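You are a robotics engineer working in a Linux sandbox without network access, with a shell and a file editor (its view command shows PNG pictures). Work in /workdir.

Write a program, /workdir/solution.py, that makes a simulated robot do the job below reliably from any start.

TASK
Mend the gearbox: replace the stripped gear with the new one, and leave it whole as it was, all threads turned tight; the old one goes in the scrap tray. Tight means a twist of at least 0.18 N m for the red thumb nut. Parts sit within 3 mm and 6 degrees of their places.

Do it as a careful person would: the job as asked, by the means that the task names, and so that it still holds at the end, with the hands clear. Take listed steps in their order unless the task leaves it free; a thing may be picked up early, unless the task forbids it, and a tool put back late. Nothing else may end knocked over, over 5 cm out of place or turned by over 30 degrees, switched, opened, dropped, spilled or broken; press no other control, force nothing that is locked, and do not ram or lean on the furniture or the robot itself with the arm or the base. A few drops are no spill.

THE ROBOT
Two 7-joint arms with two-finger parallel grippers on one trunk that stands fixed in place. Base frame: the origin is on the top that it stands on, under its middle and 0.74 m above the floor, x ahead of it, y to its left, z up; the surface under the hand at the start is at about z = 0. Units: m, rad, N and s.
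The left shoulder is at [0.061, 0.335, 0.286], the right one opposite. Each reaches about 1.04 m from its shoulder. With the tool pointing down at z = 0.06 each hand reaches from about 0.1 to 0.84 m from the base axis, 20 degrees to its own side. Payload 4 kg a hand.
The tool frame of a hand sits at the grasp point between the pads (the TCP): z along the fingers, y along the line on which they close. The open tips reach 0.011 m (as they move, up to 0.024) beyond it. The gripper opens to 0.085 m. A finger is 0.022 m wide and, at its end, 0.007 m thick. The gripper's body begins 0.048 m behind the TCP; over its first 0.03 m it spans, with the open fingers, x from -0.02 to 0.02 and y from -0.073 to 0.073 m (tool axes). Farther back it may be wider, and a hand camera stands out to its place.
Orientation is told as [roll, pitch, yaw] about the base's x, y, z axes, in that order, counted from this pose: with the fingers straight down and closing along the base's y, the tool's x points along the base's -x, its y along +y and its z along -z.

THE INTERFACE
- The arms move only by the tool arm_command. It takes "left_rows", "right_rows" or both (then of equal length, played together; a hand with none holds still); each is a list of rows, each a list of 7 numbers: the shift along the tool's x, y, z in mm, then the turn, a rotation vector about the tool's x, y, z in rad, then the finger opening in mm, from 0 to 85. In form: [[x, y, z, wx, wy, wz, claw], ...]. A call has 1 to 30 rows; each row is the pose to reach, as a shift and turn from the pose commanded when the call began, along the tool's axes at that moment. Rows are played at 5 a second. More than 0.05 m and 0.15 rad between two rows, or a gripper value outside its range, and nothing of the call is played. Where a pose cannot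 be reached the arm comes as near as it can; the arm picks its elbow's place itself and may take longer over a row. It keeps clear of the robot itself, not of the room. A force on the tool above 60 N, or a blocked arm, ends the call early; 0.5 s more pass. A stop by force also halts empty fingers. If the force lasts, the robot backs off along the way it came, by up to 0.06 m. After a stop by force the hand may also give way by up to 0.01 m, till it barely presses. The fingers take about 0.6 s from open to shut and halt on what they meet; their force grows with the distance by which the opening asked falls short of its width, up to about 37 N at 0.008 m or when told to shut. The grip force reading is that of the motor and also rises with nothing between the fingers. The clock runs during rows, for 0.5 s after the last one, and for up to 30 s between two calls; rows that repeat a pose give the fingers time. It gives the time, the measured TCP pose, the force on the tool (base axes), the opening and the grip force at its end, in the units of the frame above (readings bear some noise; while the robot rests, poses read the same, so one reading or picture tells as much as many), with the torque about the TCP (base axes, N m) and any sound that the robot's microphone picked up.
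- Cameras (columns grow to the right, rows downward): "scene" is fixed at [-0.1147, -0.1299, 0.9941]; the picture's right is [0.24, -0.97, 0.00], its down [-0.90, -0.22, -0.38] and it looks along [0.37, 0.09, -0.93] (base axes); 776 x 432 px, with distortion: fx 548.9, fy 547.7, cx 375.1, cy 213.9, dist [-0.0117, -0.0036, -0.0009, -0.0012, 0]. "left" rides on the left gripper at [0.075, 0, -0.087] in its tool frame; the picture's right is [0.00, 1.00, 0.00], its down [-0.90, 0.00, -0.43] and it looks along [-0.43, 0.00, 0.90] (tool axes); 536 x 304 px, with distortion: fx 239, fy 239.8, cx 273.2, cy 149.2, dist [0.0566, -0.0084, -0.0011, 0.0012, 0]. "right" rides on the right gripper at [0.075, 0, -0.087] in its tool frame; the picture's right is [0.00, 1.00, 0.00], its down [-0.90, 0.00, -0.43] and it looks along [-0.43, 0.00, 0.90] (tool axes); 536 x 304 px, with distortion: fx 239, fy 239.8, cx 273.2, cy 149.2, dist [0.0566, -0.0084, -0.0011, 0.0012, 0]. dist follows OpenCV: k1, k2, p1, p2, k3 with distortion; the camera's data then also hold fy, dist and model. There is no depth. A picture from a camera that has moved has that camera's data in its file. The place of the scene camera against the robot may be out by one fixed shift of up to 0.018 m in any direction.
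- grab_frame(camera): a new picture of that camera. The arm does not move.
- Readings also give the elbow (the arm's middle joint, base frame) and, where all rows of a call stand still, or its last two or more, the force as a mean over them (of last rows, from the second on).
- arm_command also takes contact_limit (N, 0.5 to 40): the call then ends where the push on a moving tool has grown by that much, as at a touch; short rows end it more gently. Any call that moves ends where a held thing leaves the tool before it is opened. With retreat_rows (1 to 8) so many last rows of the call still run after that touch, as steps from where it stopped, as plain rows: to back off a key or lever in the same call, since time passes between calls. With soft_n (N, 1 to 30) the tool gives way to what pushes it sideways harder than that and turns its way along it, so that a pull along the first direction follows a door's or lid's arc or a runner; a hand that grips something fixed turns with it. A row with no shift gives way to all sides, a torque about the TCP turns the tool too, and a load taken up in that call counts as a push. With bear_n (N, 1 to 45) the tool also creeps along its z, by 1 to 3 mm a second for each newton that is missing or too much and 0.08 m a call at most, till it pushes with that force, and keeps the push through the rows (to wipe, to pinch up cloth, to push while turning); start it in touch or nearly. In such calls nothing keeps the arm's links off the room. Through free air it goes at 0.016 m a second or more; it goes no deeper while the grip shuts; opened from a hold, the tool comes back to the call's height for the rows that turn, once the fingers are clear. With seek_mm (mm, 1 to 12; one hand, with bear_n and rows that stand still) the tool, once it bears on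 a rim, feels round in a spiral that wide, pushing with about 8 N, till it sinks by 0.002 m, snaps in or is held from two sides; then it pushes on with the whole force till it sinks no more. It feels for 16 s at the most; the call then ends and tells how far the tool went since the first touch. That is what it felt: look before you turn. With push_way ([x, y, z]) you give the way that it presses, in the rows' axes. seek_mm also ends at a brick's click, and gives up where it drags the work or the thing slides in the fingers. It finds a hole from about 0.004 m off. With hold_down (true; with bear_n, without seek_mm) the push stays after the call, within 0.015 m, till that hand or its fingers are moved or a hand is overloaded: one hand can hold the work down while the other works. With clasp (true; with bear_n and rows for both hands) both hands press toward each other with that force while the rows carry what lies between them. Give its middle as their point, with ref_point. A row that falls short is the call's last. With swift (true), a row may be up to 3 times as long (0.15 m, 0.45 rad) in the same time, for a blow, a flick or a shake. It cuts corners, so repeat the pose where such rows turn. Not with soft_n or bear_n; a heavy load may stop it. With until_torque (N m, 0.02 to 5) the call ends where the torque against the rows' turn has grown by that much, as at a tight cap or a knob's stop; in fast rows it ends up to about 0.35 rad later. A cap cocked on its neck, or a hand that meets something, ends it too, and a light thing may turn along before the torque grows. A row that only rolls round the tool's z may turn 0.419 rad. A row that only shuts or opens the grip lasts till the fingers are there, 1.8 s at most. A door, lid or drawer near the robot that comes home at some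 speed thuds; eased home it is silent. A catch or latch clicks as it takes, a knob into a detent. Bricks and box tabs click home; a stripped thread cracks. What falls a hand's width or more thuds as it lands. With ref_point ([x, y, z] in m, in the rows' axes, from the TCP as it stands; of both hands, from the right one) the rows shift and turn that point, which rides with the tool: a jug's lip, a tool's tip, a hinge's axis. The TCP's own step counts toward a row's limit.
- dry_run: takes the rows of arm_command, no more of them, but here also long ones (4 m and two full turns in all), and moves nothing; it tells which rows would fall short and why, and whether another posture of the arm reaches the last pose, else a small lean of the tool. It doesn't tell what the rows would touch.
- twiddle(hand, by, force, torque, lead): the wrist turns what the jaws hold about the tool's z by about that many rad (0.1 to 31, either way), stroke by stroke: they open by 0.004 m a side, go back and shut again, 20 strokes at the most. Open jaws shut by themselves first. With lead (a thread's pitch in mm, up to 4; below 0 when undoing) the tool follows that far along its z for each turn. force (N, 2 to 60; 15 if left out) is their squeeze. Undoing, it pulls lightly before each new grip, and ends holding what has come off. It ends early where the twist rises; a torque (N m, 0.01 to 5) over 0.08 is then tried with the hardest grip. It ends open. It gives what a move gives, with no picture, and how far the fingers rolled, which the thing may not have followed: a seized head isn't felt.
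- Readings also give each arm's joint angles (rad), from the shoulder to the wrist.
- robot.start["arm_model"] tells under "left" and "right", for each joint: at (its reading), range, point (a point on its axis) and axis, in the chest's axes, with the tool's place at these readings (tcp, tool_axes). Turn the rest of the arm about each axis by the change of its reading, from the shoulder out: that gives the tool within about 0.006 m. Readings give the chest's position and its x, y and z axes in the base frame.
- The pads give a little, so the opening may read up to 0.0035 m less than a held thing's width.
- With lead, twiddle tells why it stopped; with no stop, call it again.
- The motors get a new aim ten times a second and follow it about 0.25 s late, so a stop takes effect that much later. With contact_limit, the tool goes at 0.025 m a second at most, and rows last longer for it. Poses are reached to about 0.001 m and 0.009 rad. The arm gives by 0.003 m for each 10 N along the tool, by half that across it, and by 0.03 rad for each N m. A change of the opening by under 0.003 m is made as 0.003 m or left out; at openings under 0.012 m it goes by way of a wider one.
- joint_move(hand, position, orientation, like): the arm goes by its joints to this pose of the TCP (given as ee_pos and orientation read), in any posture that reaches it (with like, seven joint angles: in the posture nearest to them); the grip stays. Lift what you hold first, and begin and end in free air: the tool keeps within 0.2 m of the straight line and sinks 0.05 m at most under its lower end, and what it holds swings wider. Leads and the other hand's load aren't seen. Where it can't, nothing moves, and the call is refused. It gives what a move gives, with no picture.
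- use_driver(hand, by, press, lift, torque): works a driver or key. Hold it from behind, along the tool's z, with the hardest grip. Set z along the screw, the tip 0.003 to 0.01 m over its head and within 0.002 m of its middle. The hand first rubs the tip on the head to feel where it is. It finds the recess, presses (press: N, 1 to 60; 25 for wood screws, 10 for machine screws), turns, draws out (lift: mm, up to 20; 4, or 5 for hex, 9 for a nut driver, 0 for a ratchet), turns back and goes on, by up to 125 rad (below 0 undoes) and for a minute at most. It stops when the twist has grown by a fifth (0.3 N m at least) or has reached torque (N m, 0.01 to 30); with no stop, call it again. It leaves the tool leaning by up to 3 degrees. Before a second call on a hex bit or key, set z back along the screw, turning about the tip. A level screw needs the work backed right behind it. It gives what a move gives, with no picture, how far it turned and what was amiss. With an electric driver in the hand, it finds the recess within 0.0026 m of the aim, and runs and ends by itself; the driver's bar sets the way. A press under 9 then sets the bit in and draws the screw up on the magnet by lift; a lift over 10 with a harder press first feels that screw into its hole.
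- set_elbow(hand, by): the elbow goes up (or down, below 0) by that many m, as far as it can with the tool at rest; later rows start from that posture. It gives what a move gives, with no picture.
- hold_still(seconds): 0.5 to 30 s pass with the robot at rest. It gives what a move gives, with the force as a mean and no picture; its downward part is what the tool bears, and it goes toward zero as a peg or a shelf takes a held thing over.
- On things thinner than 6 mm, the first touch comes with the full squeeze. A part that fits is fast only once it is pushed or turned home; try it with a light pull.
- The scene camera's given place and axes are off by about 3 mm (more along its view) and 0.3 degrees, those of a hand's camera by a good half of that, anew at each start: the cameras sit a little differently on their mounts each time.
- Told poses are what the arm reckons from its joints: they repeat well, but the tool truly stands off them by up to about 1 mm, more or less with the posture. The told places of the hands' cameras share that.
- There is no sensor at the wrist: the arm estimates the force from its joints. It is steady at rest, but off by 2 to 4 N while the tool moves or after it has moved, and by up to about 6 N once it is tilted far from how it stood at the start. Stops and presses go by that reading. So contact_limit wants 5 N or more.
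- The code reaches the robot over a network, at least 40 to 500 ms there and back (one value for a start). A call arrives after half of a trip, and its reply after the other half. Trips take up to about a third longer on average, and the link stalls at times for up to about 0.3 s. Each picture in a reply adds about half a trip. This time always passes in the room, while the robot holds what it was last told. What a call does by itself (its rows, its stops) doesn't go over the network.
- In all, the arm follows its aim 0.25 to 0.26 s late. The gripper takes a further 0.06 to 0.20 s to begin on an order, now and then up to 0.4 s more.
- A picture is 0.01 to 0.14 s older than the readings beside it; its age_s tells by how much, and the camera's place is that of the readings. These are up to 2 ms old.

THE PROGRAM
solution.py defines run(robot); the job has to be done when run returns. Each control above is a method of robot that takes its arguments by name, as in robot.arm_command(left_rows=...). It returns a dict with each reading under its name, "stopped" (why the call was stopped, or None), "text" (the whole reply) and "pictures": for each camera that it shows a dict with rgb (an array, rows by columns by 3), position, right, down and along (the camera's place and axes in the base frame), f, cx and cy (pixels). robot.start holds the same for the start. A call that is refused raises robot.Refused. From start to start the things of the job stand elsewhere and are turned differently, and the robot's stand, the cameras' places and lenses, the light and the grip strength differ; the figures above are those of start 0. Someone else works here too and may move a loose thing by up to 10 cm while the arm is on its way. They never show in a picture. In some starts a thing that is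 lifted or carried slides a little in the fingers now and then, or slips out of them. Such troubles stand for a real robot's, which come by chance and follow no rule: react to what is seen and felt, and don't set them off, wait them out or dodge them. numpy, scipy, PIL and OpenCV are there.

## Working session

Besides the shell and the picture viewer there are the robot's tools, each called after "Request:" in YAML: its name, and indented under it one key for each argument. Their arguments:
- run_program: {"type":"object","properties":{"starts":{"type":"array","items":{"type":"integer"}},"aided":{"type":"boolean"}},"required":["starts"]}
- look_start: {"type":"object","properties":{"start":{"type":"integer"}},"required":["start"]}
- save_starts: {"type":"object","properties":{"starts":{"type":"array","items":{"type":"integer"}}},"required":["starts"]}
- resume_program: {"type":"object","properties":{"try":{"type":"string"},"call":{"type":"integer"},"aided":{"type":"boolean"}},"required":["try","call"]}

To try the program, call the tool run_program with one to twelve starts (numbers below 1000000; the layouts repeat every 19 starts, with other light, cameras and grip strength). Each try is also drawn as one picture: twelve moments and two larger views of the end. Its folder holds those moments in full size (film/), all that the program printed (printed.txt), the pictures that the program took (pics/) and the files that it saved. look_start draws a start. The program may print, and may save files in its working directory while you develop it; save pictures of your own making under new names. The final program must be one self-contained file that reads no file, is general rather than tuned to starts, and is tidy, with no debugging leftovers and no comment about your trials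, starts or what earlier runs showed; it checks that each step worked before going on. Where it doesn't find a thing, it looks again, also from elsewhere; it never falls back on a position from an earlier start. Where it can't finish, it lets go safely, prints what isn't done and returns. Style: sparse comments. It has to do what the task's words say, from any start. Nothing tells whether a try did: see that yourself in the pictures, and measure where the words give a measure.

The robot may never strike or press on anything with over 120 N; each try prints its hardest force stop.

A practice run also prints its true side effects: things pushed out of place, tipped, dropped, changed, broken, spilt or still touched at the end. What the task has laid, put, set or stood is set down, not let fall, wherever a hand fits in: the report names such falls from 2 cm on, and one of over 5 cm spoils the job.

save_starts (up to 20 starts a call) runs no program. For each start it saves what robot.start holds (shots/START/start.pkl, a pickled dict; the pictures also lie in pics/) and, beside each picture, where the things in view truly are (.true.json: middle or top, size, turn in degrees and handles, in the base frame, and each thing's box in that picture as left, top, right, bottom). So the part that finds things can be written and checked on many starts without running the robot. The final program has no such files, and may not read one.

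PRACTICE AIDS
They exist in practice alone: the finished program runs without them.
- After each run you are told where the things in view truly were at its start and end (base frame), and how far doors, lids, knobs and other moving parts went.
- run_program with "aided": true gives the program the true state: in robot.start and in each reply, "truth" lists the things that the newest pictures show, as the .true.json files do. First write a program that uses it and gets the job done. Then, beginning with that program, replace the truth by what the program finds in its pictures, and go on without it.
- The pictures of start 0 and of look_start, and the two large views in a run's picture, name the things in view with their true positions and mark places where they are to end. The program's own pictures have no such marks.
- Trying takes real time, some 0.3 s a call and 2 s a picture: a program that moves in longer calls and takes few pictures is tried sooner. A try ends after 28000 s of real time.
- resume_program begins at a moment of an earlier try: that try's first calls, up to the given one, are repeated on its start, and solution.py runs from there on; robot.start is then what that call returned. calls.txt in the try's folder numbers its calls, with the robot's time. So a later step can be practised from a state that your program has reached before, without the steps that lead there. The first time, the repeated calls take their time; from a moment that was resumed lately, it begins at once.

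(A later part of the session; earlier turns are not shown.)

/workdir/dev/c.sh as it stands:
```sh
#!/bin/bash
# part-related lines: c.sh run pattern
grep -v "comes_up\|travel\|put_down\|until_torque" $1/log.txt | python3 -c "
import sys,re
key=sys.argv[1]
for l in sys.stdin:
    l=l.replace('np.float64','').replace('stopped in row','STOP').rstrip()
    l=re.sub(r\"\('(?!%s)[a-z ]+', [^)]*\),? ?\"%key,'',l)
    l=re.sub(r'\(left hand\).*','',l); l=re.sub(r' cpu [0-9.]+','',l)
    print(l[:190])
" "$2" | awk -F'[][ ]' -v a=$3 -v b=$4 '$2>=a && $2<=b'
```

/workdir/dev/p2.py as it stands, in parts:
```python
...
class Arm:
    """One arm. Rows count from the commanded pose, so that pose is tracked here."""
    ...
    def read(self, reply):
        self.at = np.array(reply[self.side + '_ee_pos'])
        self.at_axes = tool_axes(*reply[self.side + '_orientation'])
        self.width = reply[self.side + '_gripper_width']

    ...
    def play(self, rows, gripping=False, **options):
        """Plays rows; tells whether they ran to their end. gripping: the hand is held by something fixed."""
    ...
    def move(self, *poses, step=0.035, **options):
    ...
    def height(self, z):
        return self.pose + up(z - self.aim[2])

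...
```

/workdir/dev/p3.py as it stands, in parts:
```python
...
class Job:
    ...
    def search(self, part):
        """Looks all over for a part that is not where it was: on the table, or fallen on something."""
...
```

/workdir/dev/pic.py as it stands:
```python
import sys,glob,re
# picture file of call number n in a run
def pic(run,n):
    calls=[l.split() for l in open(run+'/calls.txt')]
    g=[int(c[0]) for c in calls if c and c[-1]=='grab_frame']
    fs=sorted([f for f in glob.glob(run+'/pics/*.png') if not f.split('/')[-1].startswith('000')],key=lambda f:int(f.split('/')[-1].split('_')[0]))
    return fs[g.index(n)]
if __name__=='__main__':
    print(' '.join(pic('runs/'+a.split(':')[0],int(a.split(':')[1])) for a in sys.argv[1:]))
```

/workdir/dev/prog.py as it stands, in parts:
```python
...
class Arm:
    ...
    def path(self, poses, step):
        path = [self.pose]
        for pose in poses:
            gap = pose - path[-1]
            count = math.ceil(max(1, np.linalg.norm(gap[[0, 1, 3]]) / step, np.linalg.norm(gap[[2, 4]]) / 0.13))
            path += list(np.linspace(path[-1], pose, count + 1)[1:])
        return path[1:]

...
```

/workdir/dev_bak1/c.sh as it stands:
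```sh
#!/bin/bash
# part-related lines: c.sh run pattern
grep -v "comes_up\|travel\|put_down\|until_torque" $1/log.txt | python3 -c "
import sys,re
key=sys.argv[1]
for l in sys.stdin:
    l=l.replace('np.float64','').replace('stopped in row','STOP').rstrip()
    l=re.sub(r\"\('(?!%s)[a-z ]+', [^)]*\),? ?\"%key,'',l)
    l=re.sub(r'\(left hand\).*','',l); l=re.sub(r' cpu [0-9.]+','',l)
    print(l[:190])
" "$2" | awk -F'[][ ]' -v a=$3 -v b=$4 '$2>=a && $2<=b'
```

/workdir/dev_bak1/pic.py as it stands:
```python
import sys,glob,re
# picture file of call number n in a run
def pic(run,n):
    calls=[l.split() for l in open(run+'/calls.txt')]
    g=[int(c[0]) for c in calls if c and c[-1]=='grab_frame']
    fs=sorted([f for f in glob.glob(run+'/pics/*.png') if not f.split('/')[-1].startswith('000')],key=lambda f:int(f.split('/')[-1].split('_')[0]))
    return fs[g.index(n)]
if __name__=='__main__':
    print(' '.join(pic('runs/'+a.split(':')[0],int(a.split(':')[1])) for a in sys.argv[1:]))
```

Request:
run_program:
  starts: [11,12,6,7,4,13]
  aided: true

```text
start 11: the program ran to its end; ended at 856 s after 441 calls; force stops 0; side effects: none; picture: runs/025_start11/film.png
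truly, at the start (base frame, m): steel pinion middle [0.14, -0.007, 0.024], turned -77.0 degrees; drive gear middle [0.14, -0.072, 0.024], turned -84.0 degrees; new gear middle [0.261, 0.122, 0.01], turned 145.0 degrees; gearbox cover middle [0.14, -0.045, 0.028], turned -90.0 degrees; red thumb nut middle [0.14, 0.023, 0.05], turned -90.0 degrees; red thumb nut middle [0.14, -0.113, 0.05], turned -90.0 degrees; stripped gear middle [0.14, -0.034, 0.024], turned -90.0 degrees; scrap tray top [-0.001, -0.197, 0.004], turned -79.0 degrees; leaflet middle [0.303, -0.158, 0.133], turned -91.0 degrees; leaflet middle [0.474, -0.655, 0.133], turned -90.0 degrees; gear pack middle [0.157, -0.44, 0.01], turned 7.0 degrees; red card box left lid wing middle [0.242, -0.558, 0.002], turned to 0.0 degrees (shut 90.0, open 0.0); red card box lid flap middle [0.312, -0.655, 0.002], turned to 0.0 degrees (shut 90.0, open 0.0); red card box left back ear middle [0.162, -0.548, 0.002], turned to 0.0 degrees (shut 90.0, open 0.0)
truly, at the end (base frame, m): steel pinion middle [0.14, -0.007, 0.024], turned -73.0 degrees; drive gear middle [0.14, -0.072, 0.024], turned -81.0 degrees; new gear middle [0.14, -0.034, 0.024], turned 18.0 degrees; gearbox cover middle [0.141, -0.046, 0.027], turned -90.0 degrees; red thumb nut middle [0.14, 0.023, 0.05], turned -3.0 degrees; red thumb nut middle [0.14, -0.113, 0.05], turned -80.0 degrees; stripped gear middle [0.005, -0.199, 0.014], turned -156.0 degrees; scrap tray top [-0.001, -0.197, 0.004], turned -79.0 degrees; leaflet middle [0.303, -0.158, 0.133], turned -91.0 degrees; red card box lid middle [0.24, -0.655, 0.002], turned to -0.0 degrees (shut 90.0, open 0.0); red card box right lid wing middle [0.242, -0.752, 0.002], turned to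 0.0 degrees (shut 90.0, open 0.0); leaflet middle [0.474, -0.655, 0.133], turned -90.0 degrees; red card box back wall middle [0.163, -0.655, 0.002], turned to -0.0 degrees (shut 90.0, open 0.0); red card box right back ear middle [0.162, -0.762, 0.002], turned to 0.0 degrees (shut 90.0, open 0.0); red card box lid flap middle [0.312, -0.655, 0.002], turned to 0.0 degrees (shut 90.0, open 0.0); red card box left lid wing middle [0.242, -0.558, 0.002], turned to 0.0 degrees (shut 90.0, open 0.0)
truly, parts that move: red card box left lid wing turns from 90 (shut) to 0 (open) degrees: 0 at the start, 0 to 0 on the way, 0 at the end; red card box lid flap turns from 90 (shut) to 0 (open) degrees: 0 at the start, 0 to 0 on the way, 0 at the end; red card box left back ear turns from 90 (shut) to 0 (open) degrees: 0 at the start, 0 to 0 on the way, 0 at the end; red card box lid turns from 90 (shut) to 0 (open) degrees: -0 at the start, -0 to -0 on the way, -0 at the end; red card box right lid wing turns from 90 (shut) to 0 (open) degrees: 0 at the start, 0 to 0 on the way, 0 at the end; red card box back wall turns from 90 (shut) to 0 (open) degrees: -0 at the start, -0 to -0 on the way, -0 at the end; red card box right back ear turns from 90 (shut) to 0 (open) degrees: 0 at the start, 0 to 0 on the way, 0 at the end; red card box left side turns from 90 (shut) to 0 (open) degrees: 0 at the start, 0 to 0 on the way, 0 at the end
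The gearbox is mended.
elbow y max 0.3449 cpu 25

start 12: the program ran to its end; ended at 907 s after 440 calls; force stops 0; side effects: none; picture: runs/025_start12/film.png
truly, at the start (base frame, m): steel pinion middle [0.14, -0.007, 0.024], turned -77.0 degrees; drive gear middle [0.14, -0.072, 0.024], turned -84.0 degrees; gearbox cover middle [0.14, -0.045, 0.028], turned -90.0 degrees; red thumb nut middle [0.14, 0.023, 0.05], turned -90.0 degrees; red thumb nut middle [0.14, -0.113, 0.05], turned -90.0 degrees; stripped gear middle [0.14, -0.034, 0.024], turned -90.0 degrees; scrap tray top [-0.003, -0.153, 0.004], turned -128.0 degrees; leaflet middle [0.304, -0.137, 0.133], turned -88.0 degrees
truly, at the end (base frame, m): steel pinion middle [0.14, -0.007, 0.024], turned -76.0 degrees; drive gear middle [0.14, -0.072, 0.024], turned -83.0 degrees; new gear middle [0.14, -0.034, 0.024], turned 136.0 degrees; gearbox cover middle [0.14, -0.046, 0.027], turned -90.0 degrees; red thumb nut middle [0.14, 0.023, 0.05], turned -55.0 degrees; red thumb nut middle [0.14, -0.113, 0.05], turned -73.0 degrees; stripped gear middle [-0.002, -0.157, 0.014], turned -131.0 degrees; scrap tray top [-0.003, -0.153, 0.004], turned -128.0 degrees; leaflet middle [0.304, -0.137, 0.133], turned -88.0 degrees; red card box lid middle [0.24, -0.655, 0.002], turned to -0.0 degrees (shut 90.0, open 0.0); red card box right lid wing middle [0.242, -0.752, 0.002], turned to 0.0 degrees (shut 90.0, open 0.0); leaflet middle [0.474, -0.655, 0.133], turned -90.0 degrees; red card box back wall middle [0.163, -0.655, 0.002], turned to -0.0 degrees (shut 90.0, open 0.0); red card box right back ear middle [0.162, -0.762, 0.002], turned to 0.0 degrees (shut 90.0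, open 0.0); red card box lid flap middle [0.312, -0.655, 0.002], turned to 0.0 degrees (shut 90.0, open 0.0); red card box left lid wing middle [0.242, -0.558, 0.002], turned to 0.0 degrees (shut 90.0, open 0.0)
truly, parts that move: red card box lid turns from 90 (shut) to 0 (open) degrees: -0 at the start, -0 to -0 on the way, -0 at the end; red card box back wall turns from 90 (shut) to 0 (open) degrees: -0 at the start, -0 to -0 on the way, -0 at the end; red card box lid flap turns from 90 (shut) to 0 (open) degrees: 0 at the start, 0 to 0 on the way, 0 at the end; red card box left lid wing turns from 90 (shut) to 0 (open) degrees: 0 at the start, 0 to 0 on the way, 0 at the end; red card box left back ear turns from 90 (shut) to 0 (open) degrees: 0 at the start, 0 to 0 on the way, 0 at the end; red card box left side turns from 90 (shut) to 0 (open) degrees: 0 at the start, 0 to 0 on the way, 0 at the end; red card box left front ear turns from 90 (shut) to 0 (open) degrees: -0 at the start, -0 to -0 on the way, -0 at the end; red card box right lid wing turns from 90 (shut) to 0 (open) degrees: 0 at the start, 0 to 0 on the way, 0 at the end
The gearbox is mended.
elbow y max 0.3409 cpu 23

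start 6: the program ran to its end; ended at 874 s after 414 calls; force stops 0; side effects: none; picture: runs/025_start6/film.png
truly, at the start (base frame, m): steel pinion middle [0.19, -0.057, 0.024], turned -77.0 degrees; drive gear middle [0.19, -0.122, 0.024], turned -84.0 degrees; new gear middle [0.218, 0.131, 0.01], turned 72.0 degrees; gearbox cover middle [0.19, -0.095, 0.028], turned -90.0 degrees; red thumb nut middle [0.19, -0.027, 0.05], turned -90.0 degrees; red thumb nut middle [0.19, -0.163, 0.05], turned -90.0 degrees; stripped gear middle [0.19, -0.084, 0.024], turned -90.0 degrees; scrap tray top [0.246, -0.284, 0.004], turned -100.0 degrees; leaflet middle [0.455, -0.131, 0.133], turned -87.0 degrees; scrap tray middle [0.246, -0.284, 0.011], turned -100.0 degrees; leaflet middle [0.524, -0.705, 0.133], turned -90.0 degrees; red card box left lid wing middle [0.292, -0.608, 0.002], turned to 0.0 degrees (shut 90.0, open 0.0)
truly, at the end (base frame, m): steel pinion middle [0.19, -0.057, 0.024], turned -77.0 degrees; drive gear middle [0.19, -0.122, 0.024], turned -84.0 degrees; new gear middle [0.19, -0.084, 0.024], turned 25.0 degrees; gearbox cover middle [0.19, -0.095, 0.027], turned -90.0 degrees; red thumb nut middle [0.19, -0.027, 0.05], turned -57.0 degrees; red thumb nut middle [0.19, -0.163, 0.05], turned -65.0 degrees; stripped gear middle [0.246, -0.284, 0.014], turned -73.0 degrees; scrap tray top [0.246, -0.284, 0.004], turned -100.0 degrees; leaflet middle [0.455, -0.131, 0.133], turned -87.0 degrees; red card box back wall middle [0.213, -0.705, 0.002], turned to -0.0 degrees (shut 90.0, open 0.0); red card box lid middle [0.29, -0.705, 0.002], turned to -0.0 degrees (shut 90.0, open 0.0); red card box middle [0.131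, -0.705, 0.002], turned -90.0 degrees; red card box left back ear middle [0.212, -0.598, 0.002], turned to 0.0 degrees (shut 90.0, open 0.0); red card box right back ear middle [0.212, -0.812, 0.002], turned to 0.0 degrees (shut 90.0, open 0.0); red card box left lid wing middle [0.292, -0.608, 0.002], turned to 0.0 degrees (shut 90.0, open 0.0); red card box right lid wing middle [0.292, -0.802, 0.002], turned to 0.0 degrees (shut 90.0, open 0.0)
truly, parts that move: red card box left lid wing turns from 90 (shut) to 0 (open) degrees: 0 at the start, 0 to 0 on the way, 0 at the end; red card box back wall turns from 90 (shut) to 0 (open) degrees: -0 at the start, -0 to -0 on the way, -0 at the end; red card box lid turns from 90 (shut) to 0 (open) degrees: -0 at the start, -0 to -0 on the way, -0 at the end; red card box left back ear turns from 90 (shut) to 0 (open) degrees: 0 at the start, 0 to 0 on the way, 0 at the end; red card box right back ear turns from 90 (shut) to 0 (open) degrees: 0 at the start, 0 to 0 on the way, 0 at the end; red card box right lid wing turns from 90 (shut) to 0 (open) degrees: 0 at the start, 0 to 0 on the way, 0 at the end; red card box left side turns from 90 (shut) to 0 (open) degrees: 0 at the start, 0 to 0 on the way, 0 at the end; red card box left front ear turns from 90 (shut) to 0 (open) degrees: -0 at the start, -0 to -0 on the way, -0 at the end
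The gearbox is mended.
elbow y max 0.3411 cpu 23

start 7: the program ran to its end; ended at 626 s after 306 calls; force stops 0; side effects: none; picture: runs/025_start7/film.png
truly, at the start (base frame, m): steel pinion middle [0.14, -0.007, 0.024], turned -77.0 degrees; drive gear middle [0.14, -0.072, 0.024], turned -84.0 degrees; new gear middle [0.107, 0.109, 0.01], turned 15.0 degrees; gearbox cover middle [0.14, -0.045, 0.028], turned -90.0 degrees; red thumb nut middle [0.14, 0.023, 0.05], turned -90.0 degrees; red thumb nut middle [0.14, -0.113, 0.05], turned -90.0 degrees; stripped gear middle [0.14, -0.034, 0.024], turned -90.0 degrees; scrap tray top [0.029, -0.182, 0.004], turned -103.0 degrees; leaflet middle [0.32, 0.057, 0.133], turned -80.0 degrees
truly, at the end (base frame, m): 
truly, parts that move: red card box lid turns from 90 (shut) to 0 (open) degrees: -0 at the start, -0 to -0 on the way, -0 at the end; red card box lid flap turns from 90 (shut) to 0 (open) degrees: 0 at the start, 0 to 0 on the way, 0 at the end; red card box left lid wing turns from 90 (shut) to 0 (open) degrees: 0 at the start, 0 to 0 on the way, 0 at the end
the cover does not go on; trying again
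the cover slipped out; trying again
Stopped: the cover cannot be gripped. Not done: putting the cover on, tightening the first nut, tightening the second nut.
elbow y max 0.3461 cpu 87

start 4: the program ran to its end; ended at 1097 s after 467 calls; force stops 0; side effects: none; picture: runs/025_start4/film.png
truly, at the start (base frame, m): steel pinion middle [0.19, -0.007, 0.024], turned -77.0 degrees; drive gear middle [0.19, -0.072, 0.024], turned -84.0 degrees; gearbox cover middle [0.19, -0.045, 0.028], turned -90.0 degrees; red thumb nut middle [0.19, 0.023, 0.05], turned -90.0 degrees; red thumb nut middle [0.19, -0.113, 0.05], turned -90.0 degrees; stripped gear middle [0.19, -0.034, 0.024], turned -90.0 degrees; leaflet middle [0.458, -0.167, 0.133], turned -101.0 degrees; scrap tray middle [0.222, -0.233, 0.011], turned -173.0 degrees; gear pack middle [0.207, -0.44, 0.01], turned 7.0 degrees; leaflet middle [0.524, -0.655, 0.133], turned -90.0 degrees; red card box left lid wing middle [0.292, -0.558, 0.002], turned to 0.0 degrees (shut 90.0, open 0.0)
truly, at the end (base frame, m): steel pinion middle [0.19, -0.007, 0.024], turned -79.0 degrees; drive gear middle [0.19, -0.072, 0.024], turned -85.0 degrees; new gear middle [0.19, -0.034, 0.024], turned 29.0 degrees; gearbox cover middle [0.189, -0.045, 0.027], turned -90.0 degrees; red thumb nut middle [0.19, 0.023, 0.05], turned -69.0 degrees; red thumb nut middle [0.19, -0.113, 0.05], turned -68.0 degrees; stripped gear middle [0.224, -0.234, 0.014], turned -87.0 degrees; scrap tray top [0.222, -0.233, 0.004], turned -173.0 degrees; red card box back wall middle [0.213, -0.655, 0.002], turned to -0.0 degrees (shut 90.0, open 0.0); red card box right back ear middle [0.212, -0.762, 0.002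], turned to 0.0 degrees (shut 90.0, open 0.0); red card box lid middle [0.29, -0.655, 0.002], turned to -0.0 degrees (shut 90.0, open 0.0); red card box right lid wing middle [0.292, -0.752, 0.002], turned to 0.0 degrees (shut 90.0, open 0.0); leaflet middle [0.458, -0.167, 0.133], turned -101.0 degrees; red card box middle [0.131, -0.655, 0.002], turned -90.0 degrees; red card box right side middle [0.131, -0.762, 0.002], turned to 0.0 degrees (shut 90.0, open 0.0); red card box lid flap middle [0.362, -0.655, 0.002], turned to 0.0 degrees (shut 90.0, open 0.0)
truly, parts that move: red card box left lid wing turns from 90 (shut) to 0 (open) degrees: 0 at the start, 0 to 0 on the way, 0 at the end; red card box back wall turns from 90 (shut) to 0 (open) degrees: -0 at the start, -0 to -0 on the way, -0 at the end; red card box lid turns from 90 (shut) to 0 (open) degrees: -0 at the start, -0 to -0 on the way, -0 at the end; red card box lid flap turns from 90 (shut) to 0 (open) degrees: 0 at the start, 0 to 0 on the way, 0 at the end; red card box left back ear turns from 90 (shut) to 0 (open) degrees: 0 at the start, 0 to 0 on the way, 0 at the end; red card box left side turns from 90 (shut) to 0 (open) degrees: 0 at the start, 0 to 0 on the way, 0 at the end; red card box front wall turns from 90 (shut) to 0 (open) degrees: -0 at the start, -0 to -0 on the way, -0 at the end; red card box wall top turns from 90 (shut) to 0 (open) degrees: -0 at the start, -0 to -0 on the way, -0 at the end
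The gearbox is mended.
elbow y max 0.3409 cpu 24

start 13: the program ran to its end; ended at 832 s after 429 calls; force stops 0; side effects: none; picture: runs/025_start13/film.png
truly, at the start (base frame, m): steel pinion middle [0.19, -0.057, 0.024], turned -77.0 degrees; drive gear middle [0.19, -0.122, 0.024], turned -84.0 degrees; new gear middle [0.265, 0.064, 0.01], turned 101.0 degrees; gearbox cover middle [0.19, -0.095, 0.028], turned -90.0 degrees; red thumb nut middle [0.19, -0.027, 0.05], turned -90.0 degrees; red thumb nut middle [0.19, -0.163, 0.05], turned -90.0 degrees; stripped gear middle [0.19, -0.084, 0.024], turned -90.0 degrees; scrap tray top [0.207, -0.293, 0.004], turned -29.0 degrees; leaflet middle [0.524, -0.705, 0.133], turned -90.0 degrees; red card box lid flap middle [0.362, -0.705, 0.002], turned to 0.0 degrees (shut 90.0, open 0.0); red card box left lid wing middle [0.292, -0.608, 0.002], turned to 0.0 degrees (shut 90.0, open 0.0); leaflet middle [0.451, -0.179, 0.133], turned -103.0 degrees; red card box lid middle [0.29, -0.705, 0.002], turned to -0.0 degrees (shut 90.0, open 0.0); red card box left back ear middle [0.212, -0.598, 0.002], turned to 0.0 degrees (shut 90.0, open 0.0); gear pack middle [0.207, -0.49, 0.01], turned 7.0 degrees; red card box right lid wing middle [0.292, -0.802, 0.002], turned to 0.0 degrees (shut 90.0, open 0.0)
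truly, at the end (base frame, m): steel pinion middle [0.19, -0.057, 0.024], turned -90.0 degrees; drive gear middle [0.19, -0.122, 0.024], turned -91.0 degrees; new gear middle [0.19, -0.084, 0.024], turned 69.0 degrees; gearbox cover middle [0.19, -0.095, 0.027], turned -90.0 degrees; red thumb nut middle [0.19, -0.027, 0.05], turned -66.0 degrees; red thumb nut middle [0.19, -0.163, 0.05], turned -78.0 degrees; stripped gear middle [0.205, -0.296, 0.014], turned -77.0 degrees; scrap tray top [0.207, -0.293, 0.004], turned -29.0 degrees; red card box back wall middle [0.213, -0.705, 0.002], turned to -0.0 degrees (shut 90.0, open 0.0); red card box lid middle [0.29, -0.705, 0.002], turned to -0.0 degrees (shut 90.0, open 0.0); red card box middle [0.131, -0.705, 0.002], turned -90.0 degrees; red card box left back ear middle [0.212, -0.598, 0.002], turned to 0.0 degrees (shut 90.0, open 0.0); leaflet middle [0.451, -0.179, 0.133], turned -103.0 degrees; red card box right back ear middle [0.212, -0.812, 0.002], turned to 0.0 degrees (shut 90.0, open 0.0); red card box left lid wing middle [0.292, -0.608, 0.002], turned to 0.0 degrees (shut 90.0, open 0.0); red card box right lid wing middle [0.292, -0.802, 0.002], turned to 0.0 degrees (shut 90.0, open 0.0)
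truly, parts that move: red card box lid flap turns from 90 (shut) to 0 (open) degrees: 0 at the start, 0 to 0 on the way, 0 at the end; red card box left lid wing turns from 90 (shut) to 0 (open) degrees: 0 at the start, 0 to 0 on the way, 0 at the end; red card box lid turns from 90 (shut) to 0 (open) degrees: -0 at the start, -0 to -0 on the way, -0 at the end; red card box left back ear turns from 90 (shut) to 0 (open) degrees: 0 at the start, 0 to 0 on the way, 0 at the end; red card box right lid wing turns from 90 (shut) to 0 (open) degrees: 0 at the start, 0 to 0 on the way, 0 at the end; red card box back wall turns from 90 (shut) to 0 (open) degrees: -0 at the start, -0 to -0 on the way, -0 at the end; red card box right side turns from 90 (shut) to 0 (open) degrees: 0 at the start, 0 to 0 on the way, 0 at the end; red card box left front ear turns from 90 (shut) to 0 (open) degrees: -0 at the start, -0 to -0 on the way, -0 at the end
The gearbox is mended.
elbow y max 0.3421 cpu 23
```

```bash
cd /workdir; cat > dev/tight.py <<'EOF'
import sys,re,glob
for run in sys.argv[1:]:
    out=[]; eng=None; fin=''; seq=[]
    for l in open(run+'/log.txt'):
        if 'fit red z 0.07' in l:
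            m=re.search(r"\('red thu', \[[^\]]*\], [\d.]+, (-?[\d.]+)",l); eng=float(m.group(1)) if m else None; seq=[]
        if 'until_torque' in l: seq.append('S' if 'stopped' in l else '.')
        if 'FINISH' in l: fin=' '.join(l.split()[3:7])
        if '] tighten' in l:
            stud=[float(x) for x in re.findall(r'-?\d+\.\d+',l.split('->')[0])][:2]
            f=[(float(m[3]),m[2]) for m in re.findall(r"\('red thu', \[(-?[\d.]+), (-?[\d.]+), ([\d.]+)\], (-?[\d.]+)",l) if abs(float(m[0])-stud[0])+abs(float(m[1])-stud[1])<0.004]
            out.append('past %4s %s %s'%(int((eng-f[0][0]+180)%360-180) if f and eng is not None else '?',''.join(seq),fin))
    print(run[-8:], ' || '.join(out))
EOF
python3 dev/tight.py runs/025_*; grep -h "ELBOW" runs/025*/log.txt | head; for r in runs/025*; do grep "fit brown" $r/log.txt | cut -c1-130; done; dev/c.sh runs/025_start7 gearbox 215 306 | grep -v "^\[[0-9 ]*\] lower" | head -70
```

```text
_start11 past   18 ...........SSS tz 0.63 grip 44.4 || past   31 ............SSS tz 0.2 grip 44.6
_start12 past   15 ...........SSS tz 0.22 grip 41.4 || past   26 ...S........SSS tz 0.13 grip 41.3
_start13 past   16 ...........SSS tz 0.02 grip 41.7 || past   29 ............SS.SSS tz 0.19 grip 42.3
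5_start4 past   17 ...........SS..SS.SS.SSS tz 0.46 grip 34.8 || past   21 ............SSS tz 0.21 grip 34.9
5_start6 past   10 ............SSS tz 0.26 grip 42.6 || past   23 ...........SSS tz 0.36 grip 43.1
5_start7 
[201 389]   fit brown z 0.0110 [ 0.0055 -0.1993  1.0075] score 0.94 moved [ 0.8 -0.6] [('strippe', [0.5, -0.3], 0.014, -156.0, 0),
[201 421]   fit brown z 0.0110 [-0.0015 -0.1564  1.4452] score 0.86 moved [ 0.5 -0.4] [('strippe', [0.5, 0.6], 0.014, -131.0, 0), 
[196 381]   fit brown z 0.0110 [ 0.2055 -0.295   1.7986] score 0.89 moved [-0.5 -0.4] [('strippe', [0.5, 1.0], 0.014, -77.0, 0), (
[196 461]   fit brown z 0.0110 [ 0.2239 -0.234   1.8528] score 0.87 moved [-0.8 -0.7] [('strippe', [-0.1, 0.0], 0.014, -87.0, 0), 
[196 413]   fit brown z 0.0110 [ 0.2457 -0.2837  1.8627] score 0.78 moved [-0.3  0.3] [('strippe', [-0.3, 0.3], 0.014, -73.0, 0), 
[201 410]   fit brown z 0.0110 [ 0.0288 -0.1855  0.8231] score 0.85 moved [-1.2 -1.5] [('strippe', [-1.2, -0.5], 0.014, -166.0, 0)
[216 442] let_go new gear [ 0.19   -0.28    1.8326] 0.0 -> None [('gearbox', [0.174, -0.205, 0.016], -15.0, 0), ]
[220 445]   fit pale z 0.0070 [ 0.1896 -0.2799  1.8326] score 1.48 moved [-0.4  0.1] []
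[222 449]   cmd {'contact_limit': 10} [0.1895, -0.2804, 0.0355] 1.78 f [0.3, -1.5, 0.7] tz 0.0 w 0.0275
[223 451] pick new gear -> None (array([ 0.1895, -0.2802,  1.7796,  0.0355,  0.    ]), 0.016)
[226 458]   cmd {'contact_limit': 10} [0.139, -0.0349, 0.0811] 2.073 f [0.0, -1.7, -1.0] tz -0.1 w 0.016
[227 458]   fit dark z 0.0656 [ 0.1387 -0.0341  2.073 ] score 0.79 moved [-0.3  0.8] []
[228 459] hold_over [(0.1398429928461683), (-0.034577823290097544), (2.0703104617427135)] 0.014 0.026 -> [ 0.1403 -0.0353  2.0703  0.0495  0.    ] [ 0.0009  0.     -0.0355]
[229 462]   cmd {'contact_limit': 8} [0.14, -0.0349, 0.0493] 2.073 f [0.1, -2.5, 0.4] tz 0.0 w 0.016 STOP 10 
[229 462] slide_on [ 0.1403 -0.0353  2.0703  0.0495  0.    ] 0.011 -> None 
[232 465] let_go new gear [(0.1398429928461683), (-0.034577823290097544), 0] 0.014 -> None [('gearbox', [0.174, -0.205, 0.016], -15.0, 0), ]
[235 470]   cmd {'contact_limit': 6} [0.1396, -0.0342, 0.0621] 2.074 f [0.0, -1.9, -1.3] tz -0.08 w 0.0 STOP 5 
[236 471]   cmd {'contact_limit': 6} [0.1401, -0.0351, 0.0619] 2.074 f [-0.2, -2.1, -0.1] tz -0.14 w 0.0 STOP 2 
[240 477]   fit dark z 0.0310 [ 0.1735 -0.2044  2.8751] score 0.87 moved [-1.5  0.6] [('gearbox', [-0.5, 0.6], 0.016, -15.0, 0)]
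[242 482]   cmd {'contact_limit': 10} [0.1736, -0.2041, 0.0306] 2.878 f [-1.4, -2.4, -1.2] tz 0.01 w 0.07
[243 484] pick cover -> None (array([ 0.1732, -0.2041,  2.8756,  0.0304,  0.    ]), 0.0547)
[246 492]   cmd {'contact_limit': 10} [0.1395, -0.0448, 0.0918] 1.574 f [-0.3, -2.4, -0.6] tz -0.14 w 0.0547
[247 492]   fit dark z 0.0923 [ 0.1405 -0.0457  1.574 ] score 0.37 moved [ 1.  -0.9] [('gearbox', [0.5, 0.3], 0.073, -90.0, 1)]
[248 493] hold_over [ 0.1398 -0.0451  1.5703] 0.012 0.044 -> [ 0.1398 -0.0442  1.5703  0.0425  0.    ] [-0.0009  0.     -0.0305]
[249 497]   cmd {'contact_limit': 8} [0.1406, -0.0452, 0.0466] 1.574 f [-0.5, -0.2, 0.3] tz -0.18 w 0.0547 STOP 16 
[250 499]   cmd {'contact_limit': 8} [0.1399, -0.0447, 0.0465] 1.565 f [-0.6, -1.9, -2.1] tz -0.11 w 0.0547 STOP 3 
[251 516]   cmd {'bear_n': 8, 'seek_mm': 3} [0.1401, -0.0432, 0.0459] 1.585 f [1.7, -1.6, 10.2] tz -0.2 w 0.0547 the left tool went since the first touch: [0.0001, 0.0016, -0.0007]
[251 516] MISHAP putting the cover on : the cover does not go on
[253 516] RECOVER cover w 0.0547 [ 0.1401 -0.0432  0.0459] scene [('gearbox', [0.14, -0.044, 0.028], -89.0, 0), ] hand []
[255 518] free_place cover [-0.0009  0.     -0.0305] 0.0 -> [ 0.175  -0.205   2.8798] 
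[258 530]   cmd {'contact_limit': 6} [0.1741, -0.2051, 0.0348] 2.877 f [-0.7, -2.2, -0.3] tz -0.05 w 0.0547 STOP 18 
[259 531]   cmd {'contact_limit': 6} [0.1745, -0.2057, 0.0342] 2.878 f [-0.5, -1.9, 1.7] tz -0.05 w 0.0547 STOP 3 
[262 534] let_go cover [ 0.175  -0.205   2.8798] 0.0 -> None [('gearbox', [0.175, -0.205, 0.016], -15.0, 0), ]
[262 534] recover -> None 
[265 536]   fit dark z 0.0310 [ 0.1744 -0.2046  2.877 ] score 0.86 moved [-0.6  0.4] [('gearbox', [-0.6, 0.4], 0.016, -15.0, 0)]
[267 542]   cmd {'contact_limit': 10} [0.1742, -0.2043, 0.0306] 2.878 f [-0.7, -0.4, 0.0] tz -0.24 w 0.07
[268 544] pick cover -> None (array([ 0.1743, -0.2045,  2.8781,  0.0306,  0.    ]), 0.0547)
[270 548]   cmd {} [0.1623, -0.1524, 0.1068] 2.452 f [-2.3, -1.5, -0.6] tz -0.18 w 0.0 STOP 7 
[270 548] MISHAP putting the cover on : the cover slipped out
[272 548] RECOVER cover w 0.0 [ 0.1623 -0.1524  0.1068] scene [] hand []
[279 557]   fit dark z 0.0310 [0.2188 0.0222 2.5205] score 0.53 moved [28.8 62.2] []
[279 557]   fit dark z 0.0380 [0.2172 0.0183 2.5498] score 0.53 moved [27.2 58.3] []
[279 557]   fit dark z 0.0450 [0.2164 0.0121 2.5205] score 0.40 moved [26.4 52.1] []
[279 557]   fit dark z 0.0520 [ 0.1527 -0.019   1.3955] score 0.51 moved [-37.3  21. ] []
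[279 557]   fit dark z 0.0590 [ 0.1573 -0.0338  1.5423] score 0.70 moved [-32.7   6.2] []
[279 557]   fit dark z 0.0660 [ 0.1573 -0.04    1.5325] score 0.76 moved [-32.7   0. ] []
[279 557]   fit dark z 0.0730 [ 0.1581 -0.0447  1.5325] score 0.72 moved [-31.9  -4.7] []
[279 557]   fit dark z 0.0800 [ 0.1581 -0.0244  1.5227] score 0.60 moved [-31.9  15.6] []
[279 557] search cover -> None 
[279 557] recover -> None 
[282 592]   fit dark z 0.0660 [ 0.1447 -0.0244  1.5744] score 0.50 moved [-12.6  15.6] []
[285 596]   fit dark z 0.0660 [ 0.1381 -0.0396  1.6461] score 0.32 moved [ -6.7 -15.1] []
[288 600]   fit dark z 0.0660 [ 0.1418 -0.024   1.5763] score 0.50 moved [ 3.7 15.6] []
[291 603]   fit dark z 0.0660 [ 0.1359 -0.0393  1.6648] score 0.34 moved [ -5.9 -15.3] []
[294 607]   fit dark z 0.0660 [ 0.1417 -0.0236  1.5772] score 0.48 moved [ 5.9 15.8] []
[297 611]   fit dark z 0.0660 [ 0.1362 -0.0394  1.6583] score 0.34 moved [ -5.5 -15.9] []
[300 616]   fit dark z 0.0660 [ 0.1416 -0.0236  1.5753] score 0.48 moved [ 5.3 15.8] []
[303 619]   fit dark z 0.0660 [ 0.1358 -0.0386  1.6666] score 0.33 moved [ -5.8 -15. ] []
```

View /workdir/runs/025_start7/film.png

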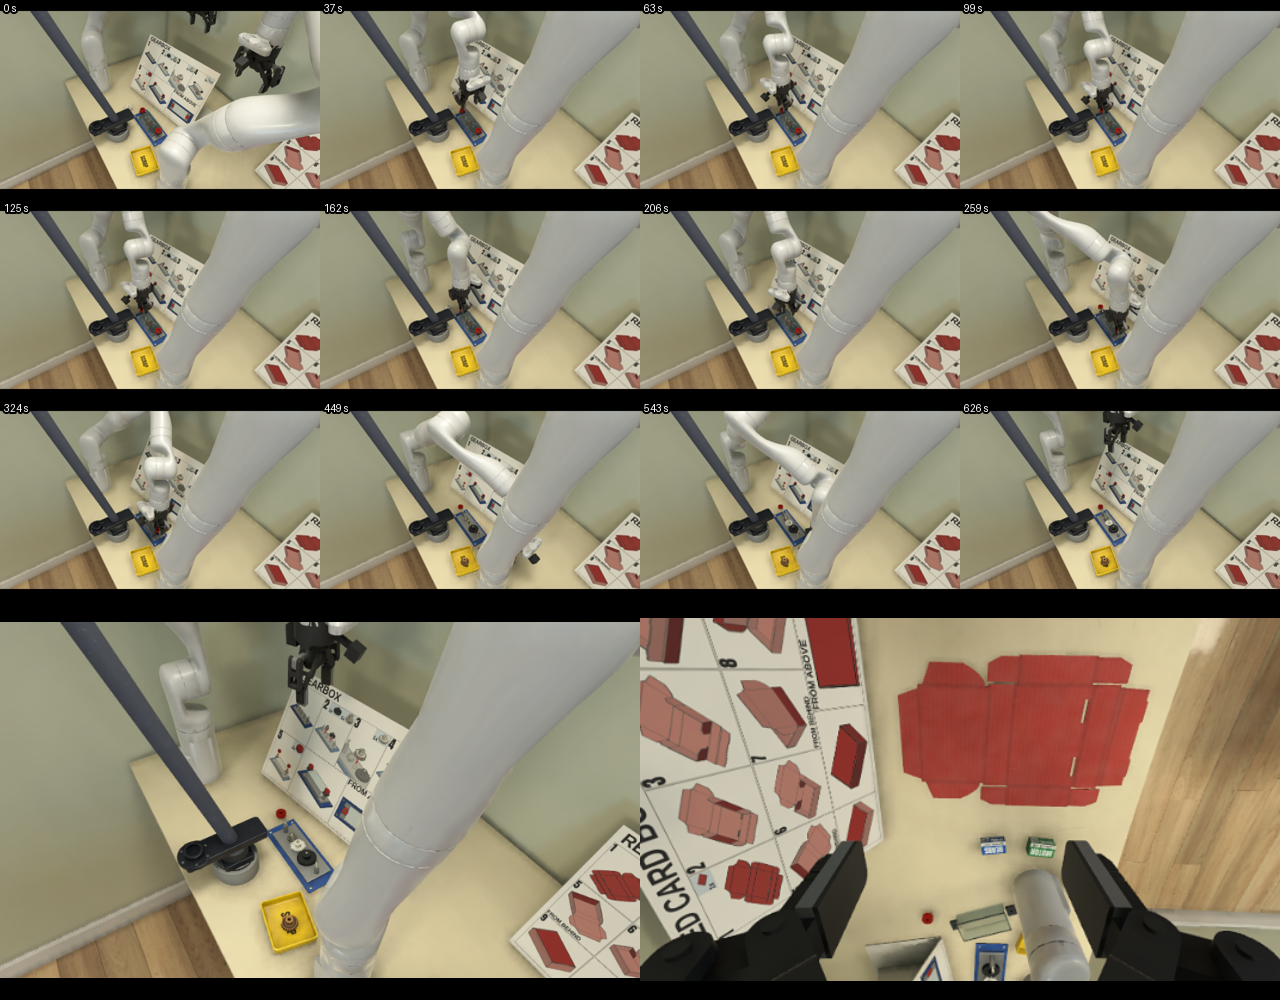

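```bash
cd /workdir; python3 - <<'EOF'
import sys; sys.path.insert(0,'dev')
from pic import pic
import cv2, numpy as np
ims=[cv2.imread(pic('runs/025_start7',n)) for n in (277,279)]
a=cv2.resize(ims[0][0:152,134:402],None,fx=2.8,fy=2.8,interpolation=cv2.INTER_CUBIC)
b=cv2.resize(ims[1][60:212,134:402],None,fx=2.8,fy=2.8,interpolation=cv2.INTER_CUBIC)
cv2.imwrite('pics/t.png',np.hstack([a,b]))
EOF
ls runs/025_start7/pics | tail -30 | tr '\n' ' '
```

```text
304_left.json 304_left.png 307_left.json 307_left.png 314_scene.json 314_scene.png 315_left.json 315_left.png 318_left.json 318_left.png 320_left.json 320_left.png 322_left.json 322_left.png 326_left.json 326_left.png 329_left.json 329_left.png 332_left.json 332_left.png 335_left.json 335_left.png 338_left.json 338_left.png 341_left.json 341_left.png 344_left.json 344_left.png 348_left.json 348_left.png 
```

View /workdir/pics/t.png

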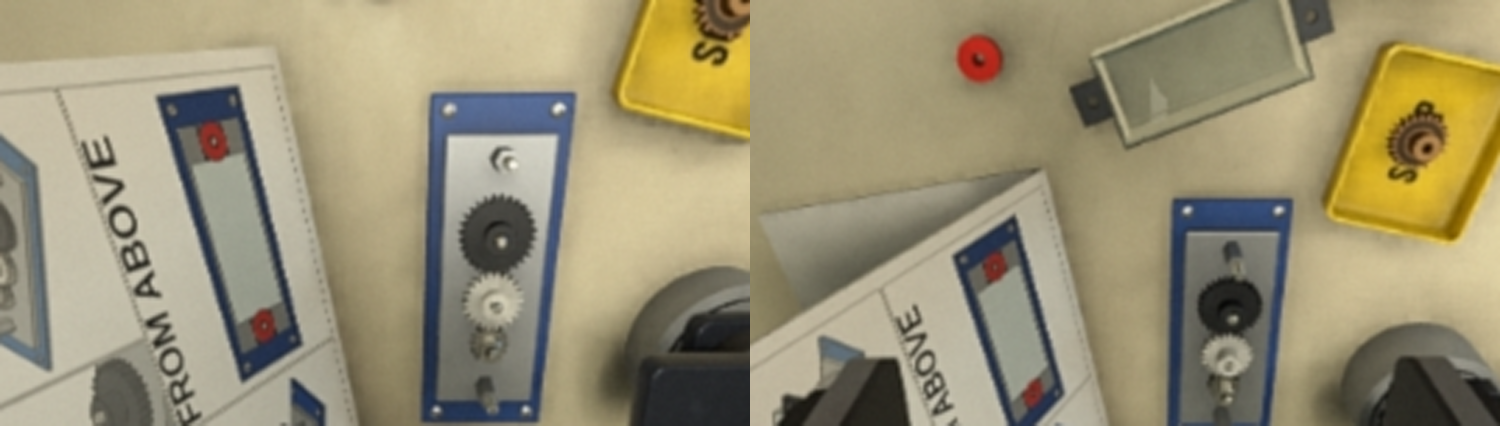

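```bash
cd /workdir; python3 - <<'EOF'
import sys; sys.path.insert(0,'dev')
from pic import pic
import cv2, numpy as np
a=cv2.resize(cv2.imread(pic('runs/025_start7',279))[35:135,235:365],None,fx=5.5,fy=5.5,interpolation=cv2.INTER_CUBIC)
b=cv2.resize(cv2.imread(pic('runs/021_start4',236))[35:135,150:280],None,fx=5.5,fy=5.5,interpolation=cv2.INTER_CUBIC)
cv2.imwrite('pics/t.png',np.hstack([a,b]))
EOF
ls runs/025_start7 runs/025_start7/film; grep "^\[27[0-9]" runs/025_start7/log.txt | head -5 | cut -c1-300
```

```text
runs/025_start7:
calls.txt
film
film.png
log.txt
pics
printed.txt
solution.py

runs/025_start7/film:
00_0s.png
01_37s.png
02_63s.png
03_99s.png
04_125s.png
05_162s.png
06_206s.png
07_259s.png
08_324s.png
09_449s.png
10_543s.png
11_626s.png
[270 548]   cmd {} [0.1623, -0.1524, 0.1068] 2.452 f [-2.3, -1.5, -0.6] tz -0.18 w 0.0 stopped in row 7 (left hand): the held thing left the tool; the commanded pose is now the measured one
[270 548] MISHAP putting the cover on : the cover slipped out
[272 548] RECOVER cover w 0.0 [ 0.1623 -0.1524  0.1068] scene [] hand []
[279 557]   fit dark z 0.0310 [0.2188 0.0222 2.5205] score 0.53 moved [28.8 62.2] []
[279 557]   fit dark z 0.0380 [0.2172 0.0183 2.5498] score 0.53 moved [27.2 58.3] []
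```

View /workdir/pics/t.png

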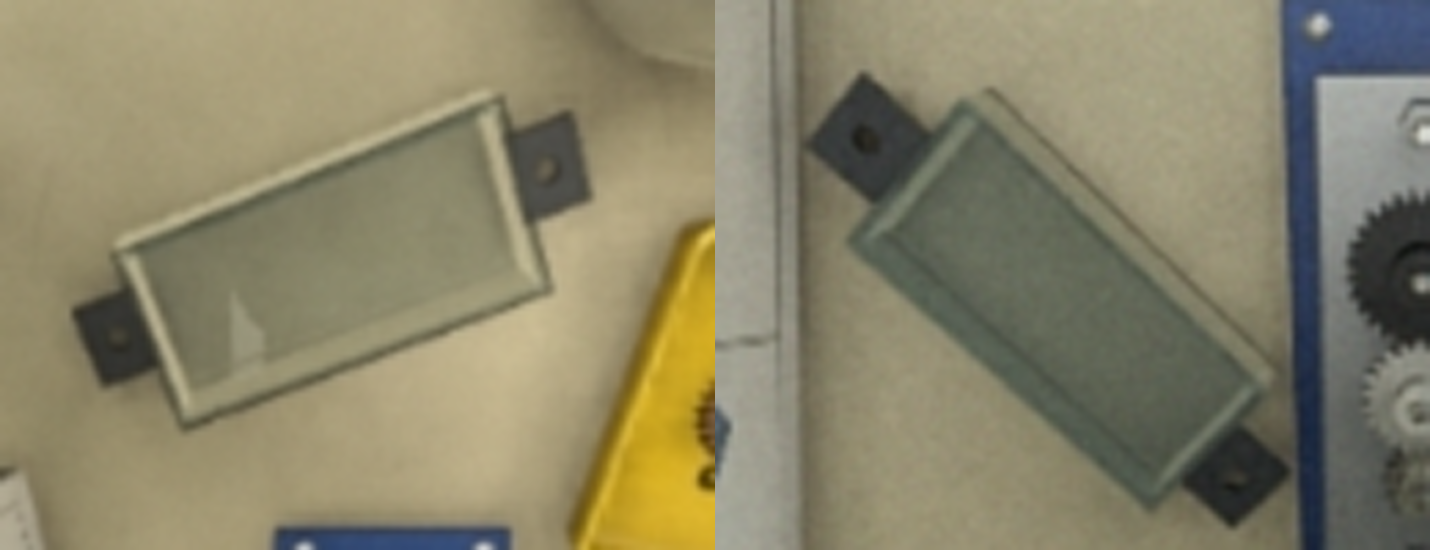

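```bash
cd /workdir; grep -n "FINISH" runs/025_start6/log.txt | cut -c1-80; tail -12 runs/025_start6/calls.txt; grep "until_torque" runs/025_start6/log.txt | cut -c1-150 | sed -n 11,16p; cat > dev/m2.py <<'EOF'
def run(robot):
    arm = Arm(robot, 'left'); arm.yaw = 2.8; arm.claw = 0.038
    def nuts(y): return [t['yaw'] for t in robot.grab_frame(camera='left')['truth'] if 'nut' in t['name'] and t['centre'][2] > 0.04 and abs(t['centre'][1] - y) < 0.01]
    arm.play([[0, 0, 0, 0, 0, 0, 38]]); arm.move(arm.height(0.11))
    for y in (-0.027,):
        arm.move(np.array([0.19, y, 2.3, 0.11, 0])); arm.move(np.array([0.19, y, 2.3, 0.095, 0])); print('first', nuts(y))
        for tq in (0.2, 0.2, 0.25, 0.25, 0.3, 0.4, 0.6):
            arm.claw = 0.038; arm.move(np.array([0.19, y, 2.3, 0.0708, 0]), step=0.005)
            d = robot.twiddle(hand='left', by=2.0, force=15, torque=tq, lead=1)
            arm.read(d); arm.aim, arm.axes = arm.at, arm.at_axes; arm.play([[0, 0, 0, 0, 0, 0, 38]])
            print(tq, nuts(y), [l for l in d['text'].split('\n') if not l.startswith(('right_', 'chest', 'left_', 'time_s', 'truth', 'head', 'left joints', 'right joints'))])
EOF
cat dev/p1.py dev/p2.py dev/m2.py > solution.py
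```

```text
142:[318 671] FINISH tz 0.26 grip 42.6 1.828
178:[403 857] FINISH tz 0.36 grip 43.1 1.735
403 856.8 s arm_command
404 858.4 s arm_command
405 859.8 s arm_command
406 860.0 s grab_frame
407 861.8 s arm_command
408 862.8 s arm_command
409 865.0 s arm_command
410 866.2 s arm_command
411 866.4 s grab_frame
412 868.0 s arm_command
413 870.9 s arm_command
414 873.9 s arm_command
[298 627]   cmd {'until_torque': 0.35} [0.1903, -0.0266, 0.0711] 0.415 f [0.8, 2.1, 0.4] tz -0.02 w 0.0255 
[302 641]   cmd {'until_torque': 0.35} [0.1898, -0.0269, 0.0704] 0.417 f [-1.1, -2.2, -0.4] tz 0.11 w 0.0253 
[306 649]   cmd {'until_torque': 0.35} [0.1895, -0.027, 0.0703] 3.054 f [-0.6, -1.0, -1.0] tz -0.19 w 0.0253 stopped in row 4 (left hand): the torque 
[310 654]   cmd {'until_torque': 0.35} [0.1889, -0.0268, 0.0704] 3.016 f [-0.4, -1.0, -0.9] tz -0.17 w 0.0253 stopped in row 5 (left hand): the torque
[314 660]   cmd {'until_torque': 0.35} [0.189, -0.0268, 0.0705] 3.002 f [-1.5, 0.3, 0.5] tz -0.16 w 0.0253 stopped in row 5 (left hand): the torque gr
[347 719]   cmd {'until_torque': 0.35} [0.191, -0.1625, 0.0752] 0.126 f [0.3, 2.0, -0.7] tz -0.12 w 0.026 
```

Request:
resume_program:
  try: "025_start6"
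  call: 320
  aided: true

```text
start 6: the program ran to its end; ended at 782 s after 33 calls; force stops 0; side effects: none; picture: runs/026_start6/film.png
truly, at the start (base frame, m): steel pinion middle [0.19, -0.057, 0.024], turned -77.0 degrees; drive gear middle [0.19, -0.122, 0.024], turned -84.0 degrees; new gear middle [0.218, 0.131, 0.01], turned 72.0 degrees; gearbox cover middle [0.19, -0.095, 0.028], turned -90.0 degrees; red thumb nut middle [0.19, -0.027, 0.05], turned -90.0 degrees; red thumb nut middle [0.19, -0.163, 0.05], turned -90.0 degrees; stripped gear middle [0.19, -0.084, 0.024], turned -90.0 degrees; scrap tray top [0.246, -0.284, 0.004], turned -100.0 degrees; leaflet middle [0.455, -0.131, 0.133], turned -87.0 degrees; scrap tray middle [0.246, -0.284, 0.011], turned -100.0 degrees; leaflet middle [0.524, -0.705, 0.133], turned -90.0 degrees; red card box left lid wing middle [0.292, -0.608, 0.002], turned to 0.0 degrees (shut 90.0, open 0.0)
truly, at the end (base frame, m): steel pinion middle [0.19, -0.057, 0.024], turned -77.0 degrees; drive gear middle [0.19, -0.122, 0.024], turned -84.0 degrees; new gear middle [0.19, -0.084, 0.024], turned 25.0 degrees; gearbox cover middle [0.19, -0.095, 0.028], turned -90.0 degrees; red thumb nut middle [0.19, -0.027, 0.051], turned -61.0 degrees; red thumb nut middle [0.28, -0.1, 0.008], turned -75.0 degrees; stripped gear middle [0.246, -0.284, 0.014], turned -73.0 degrees; scrap tray top [0.246, -0.284, 0.004], turned -100.0 degrees; scrap tray middle [0.246, -0.284, 0.011], turned -100.0 degrees; leaflet middle [0.455, -0.131, 0.133], turned -87.0 degrees; red card box back wall middle [0.213, -0.705, 0.002], turned to -0.0 degrees (shut 90.0, open 0.0); red card box lid middle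 [0.29, -0.705, 0.002], turned to -0.0 degrees (shut 90.0, open 0.0); red card box middle [0.131, -0.705, 0.002], turned -90.0 degrees; red card box left back ear middle [0.212, -0.598, 0.002], turned to 0.0 degrees (shut 90.0, open 0.0); red card box right back ear middle [0.212, -0.812, 0.002], turned to 0.0 degrees (shut 90.0, open 0.0); red card box left lid wing middle [0.292, -0.608, 0.002], turned to 0.0 degrees (shut 90.0, open 0.0)
truly, parts that move: red card box left lid wing turns from 90 (shut) to 0 (open) degrees: 0 at the start, 0 to 0 on the way, 0 at the end; red card box back wall turns from 90 (shut) to 0 (open) degrees: -0 at the start, -0 to -0 on the way, -0 at the end; red card box lid turns from 90 (shut) to 0 (open) degrees: -0 at the start, -0 to -0 on the way, -0 at the end; red card box left back ear turns from 90 (shut) to 0 (open) degrees: 0 at the start, 0 to 0 on the way, 0 at the end; red card box right back ear turns from 90 (shut) to 0 (open) degrees: 0 at the start, 0 to 0 on the way, 0 at the end; red card box right lid wing turns from 90 (shut) to 0 (open) degrees: 0 at the start, 0 to 0 on the way, 0 at the end; red card box left side turns from 90 (shut) to 0 (open) degrees: 0 at the start, 0 to 0 on the way, 0 at the end; red card box left front ear turns from 90 (shut) to 0 (open) degrees: -0 at the start, -0 to -0 on the way, -0 at the end
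first [-57.0]
0.2 [-57.0] ['fingers rolled: 0.384', 'strokes: 2', 'stopped: the twist at the wrist rose to the torque asked for']
0.2 [-57.0] ['fingers rolled: 0.0', 'strokes: 2', 'stopped: the twist at the wrist rose to the torque asked for']
0.25 [-58.0] ['fingers rolled: 2.007', 'strokes: 2']
0.25 [-59.0] ['fingers rolled: 0.0', 'strokes: 2', 'stopped: the twist at the wrist rose to the torque asked for']
0.3 [-59.0] ['fingers rolled: 0.384', 'strokes: 2', 'stopped: the twist at the wrist rose to the torque asked for']
0.4 [-60.0] ['fingers rolled: 2.007', 'strokes: 2']
0.6 [-61.0] ['fingers rolled: 2.007', 'strokes: 2']
```

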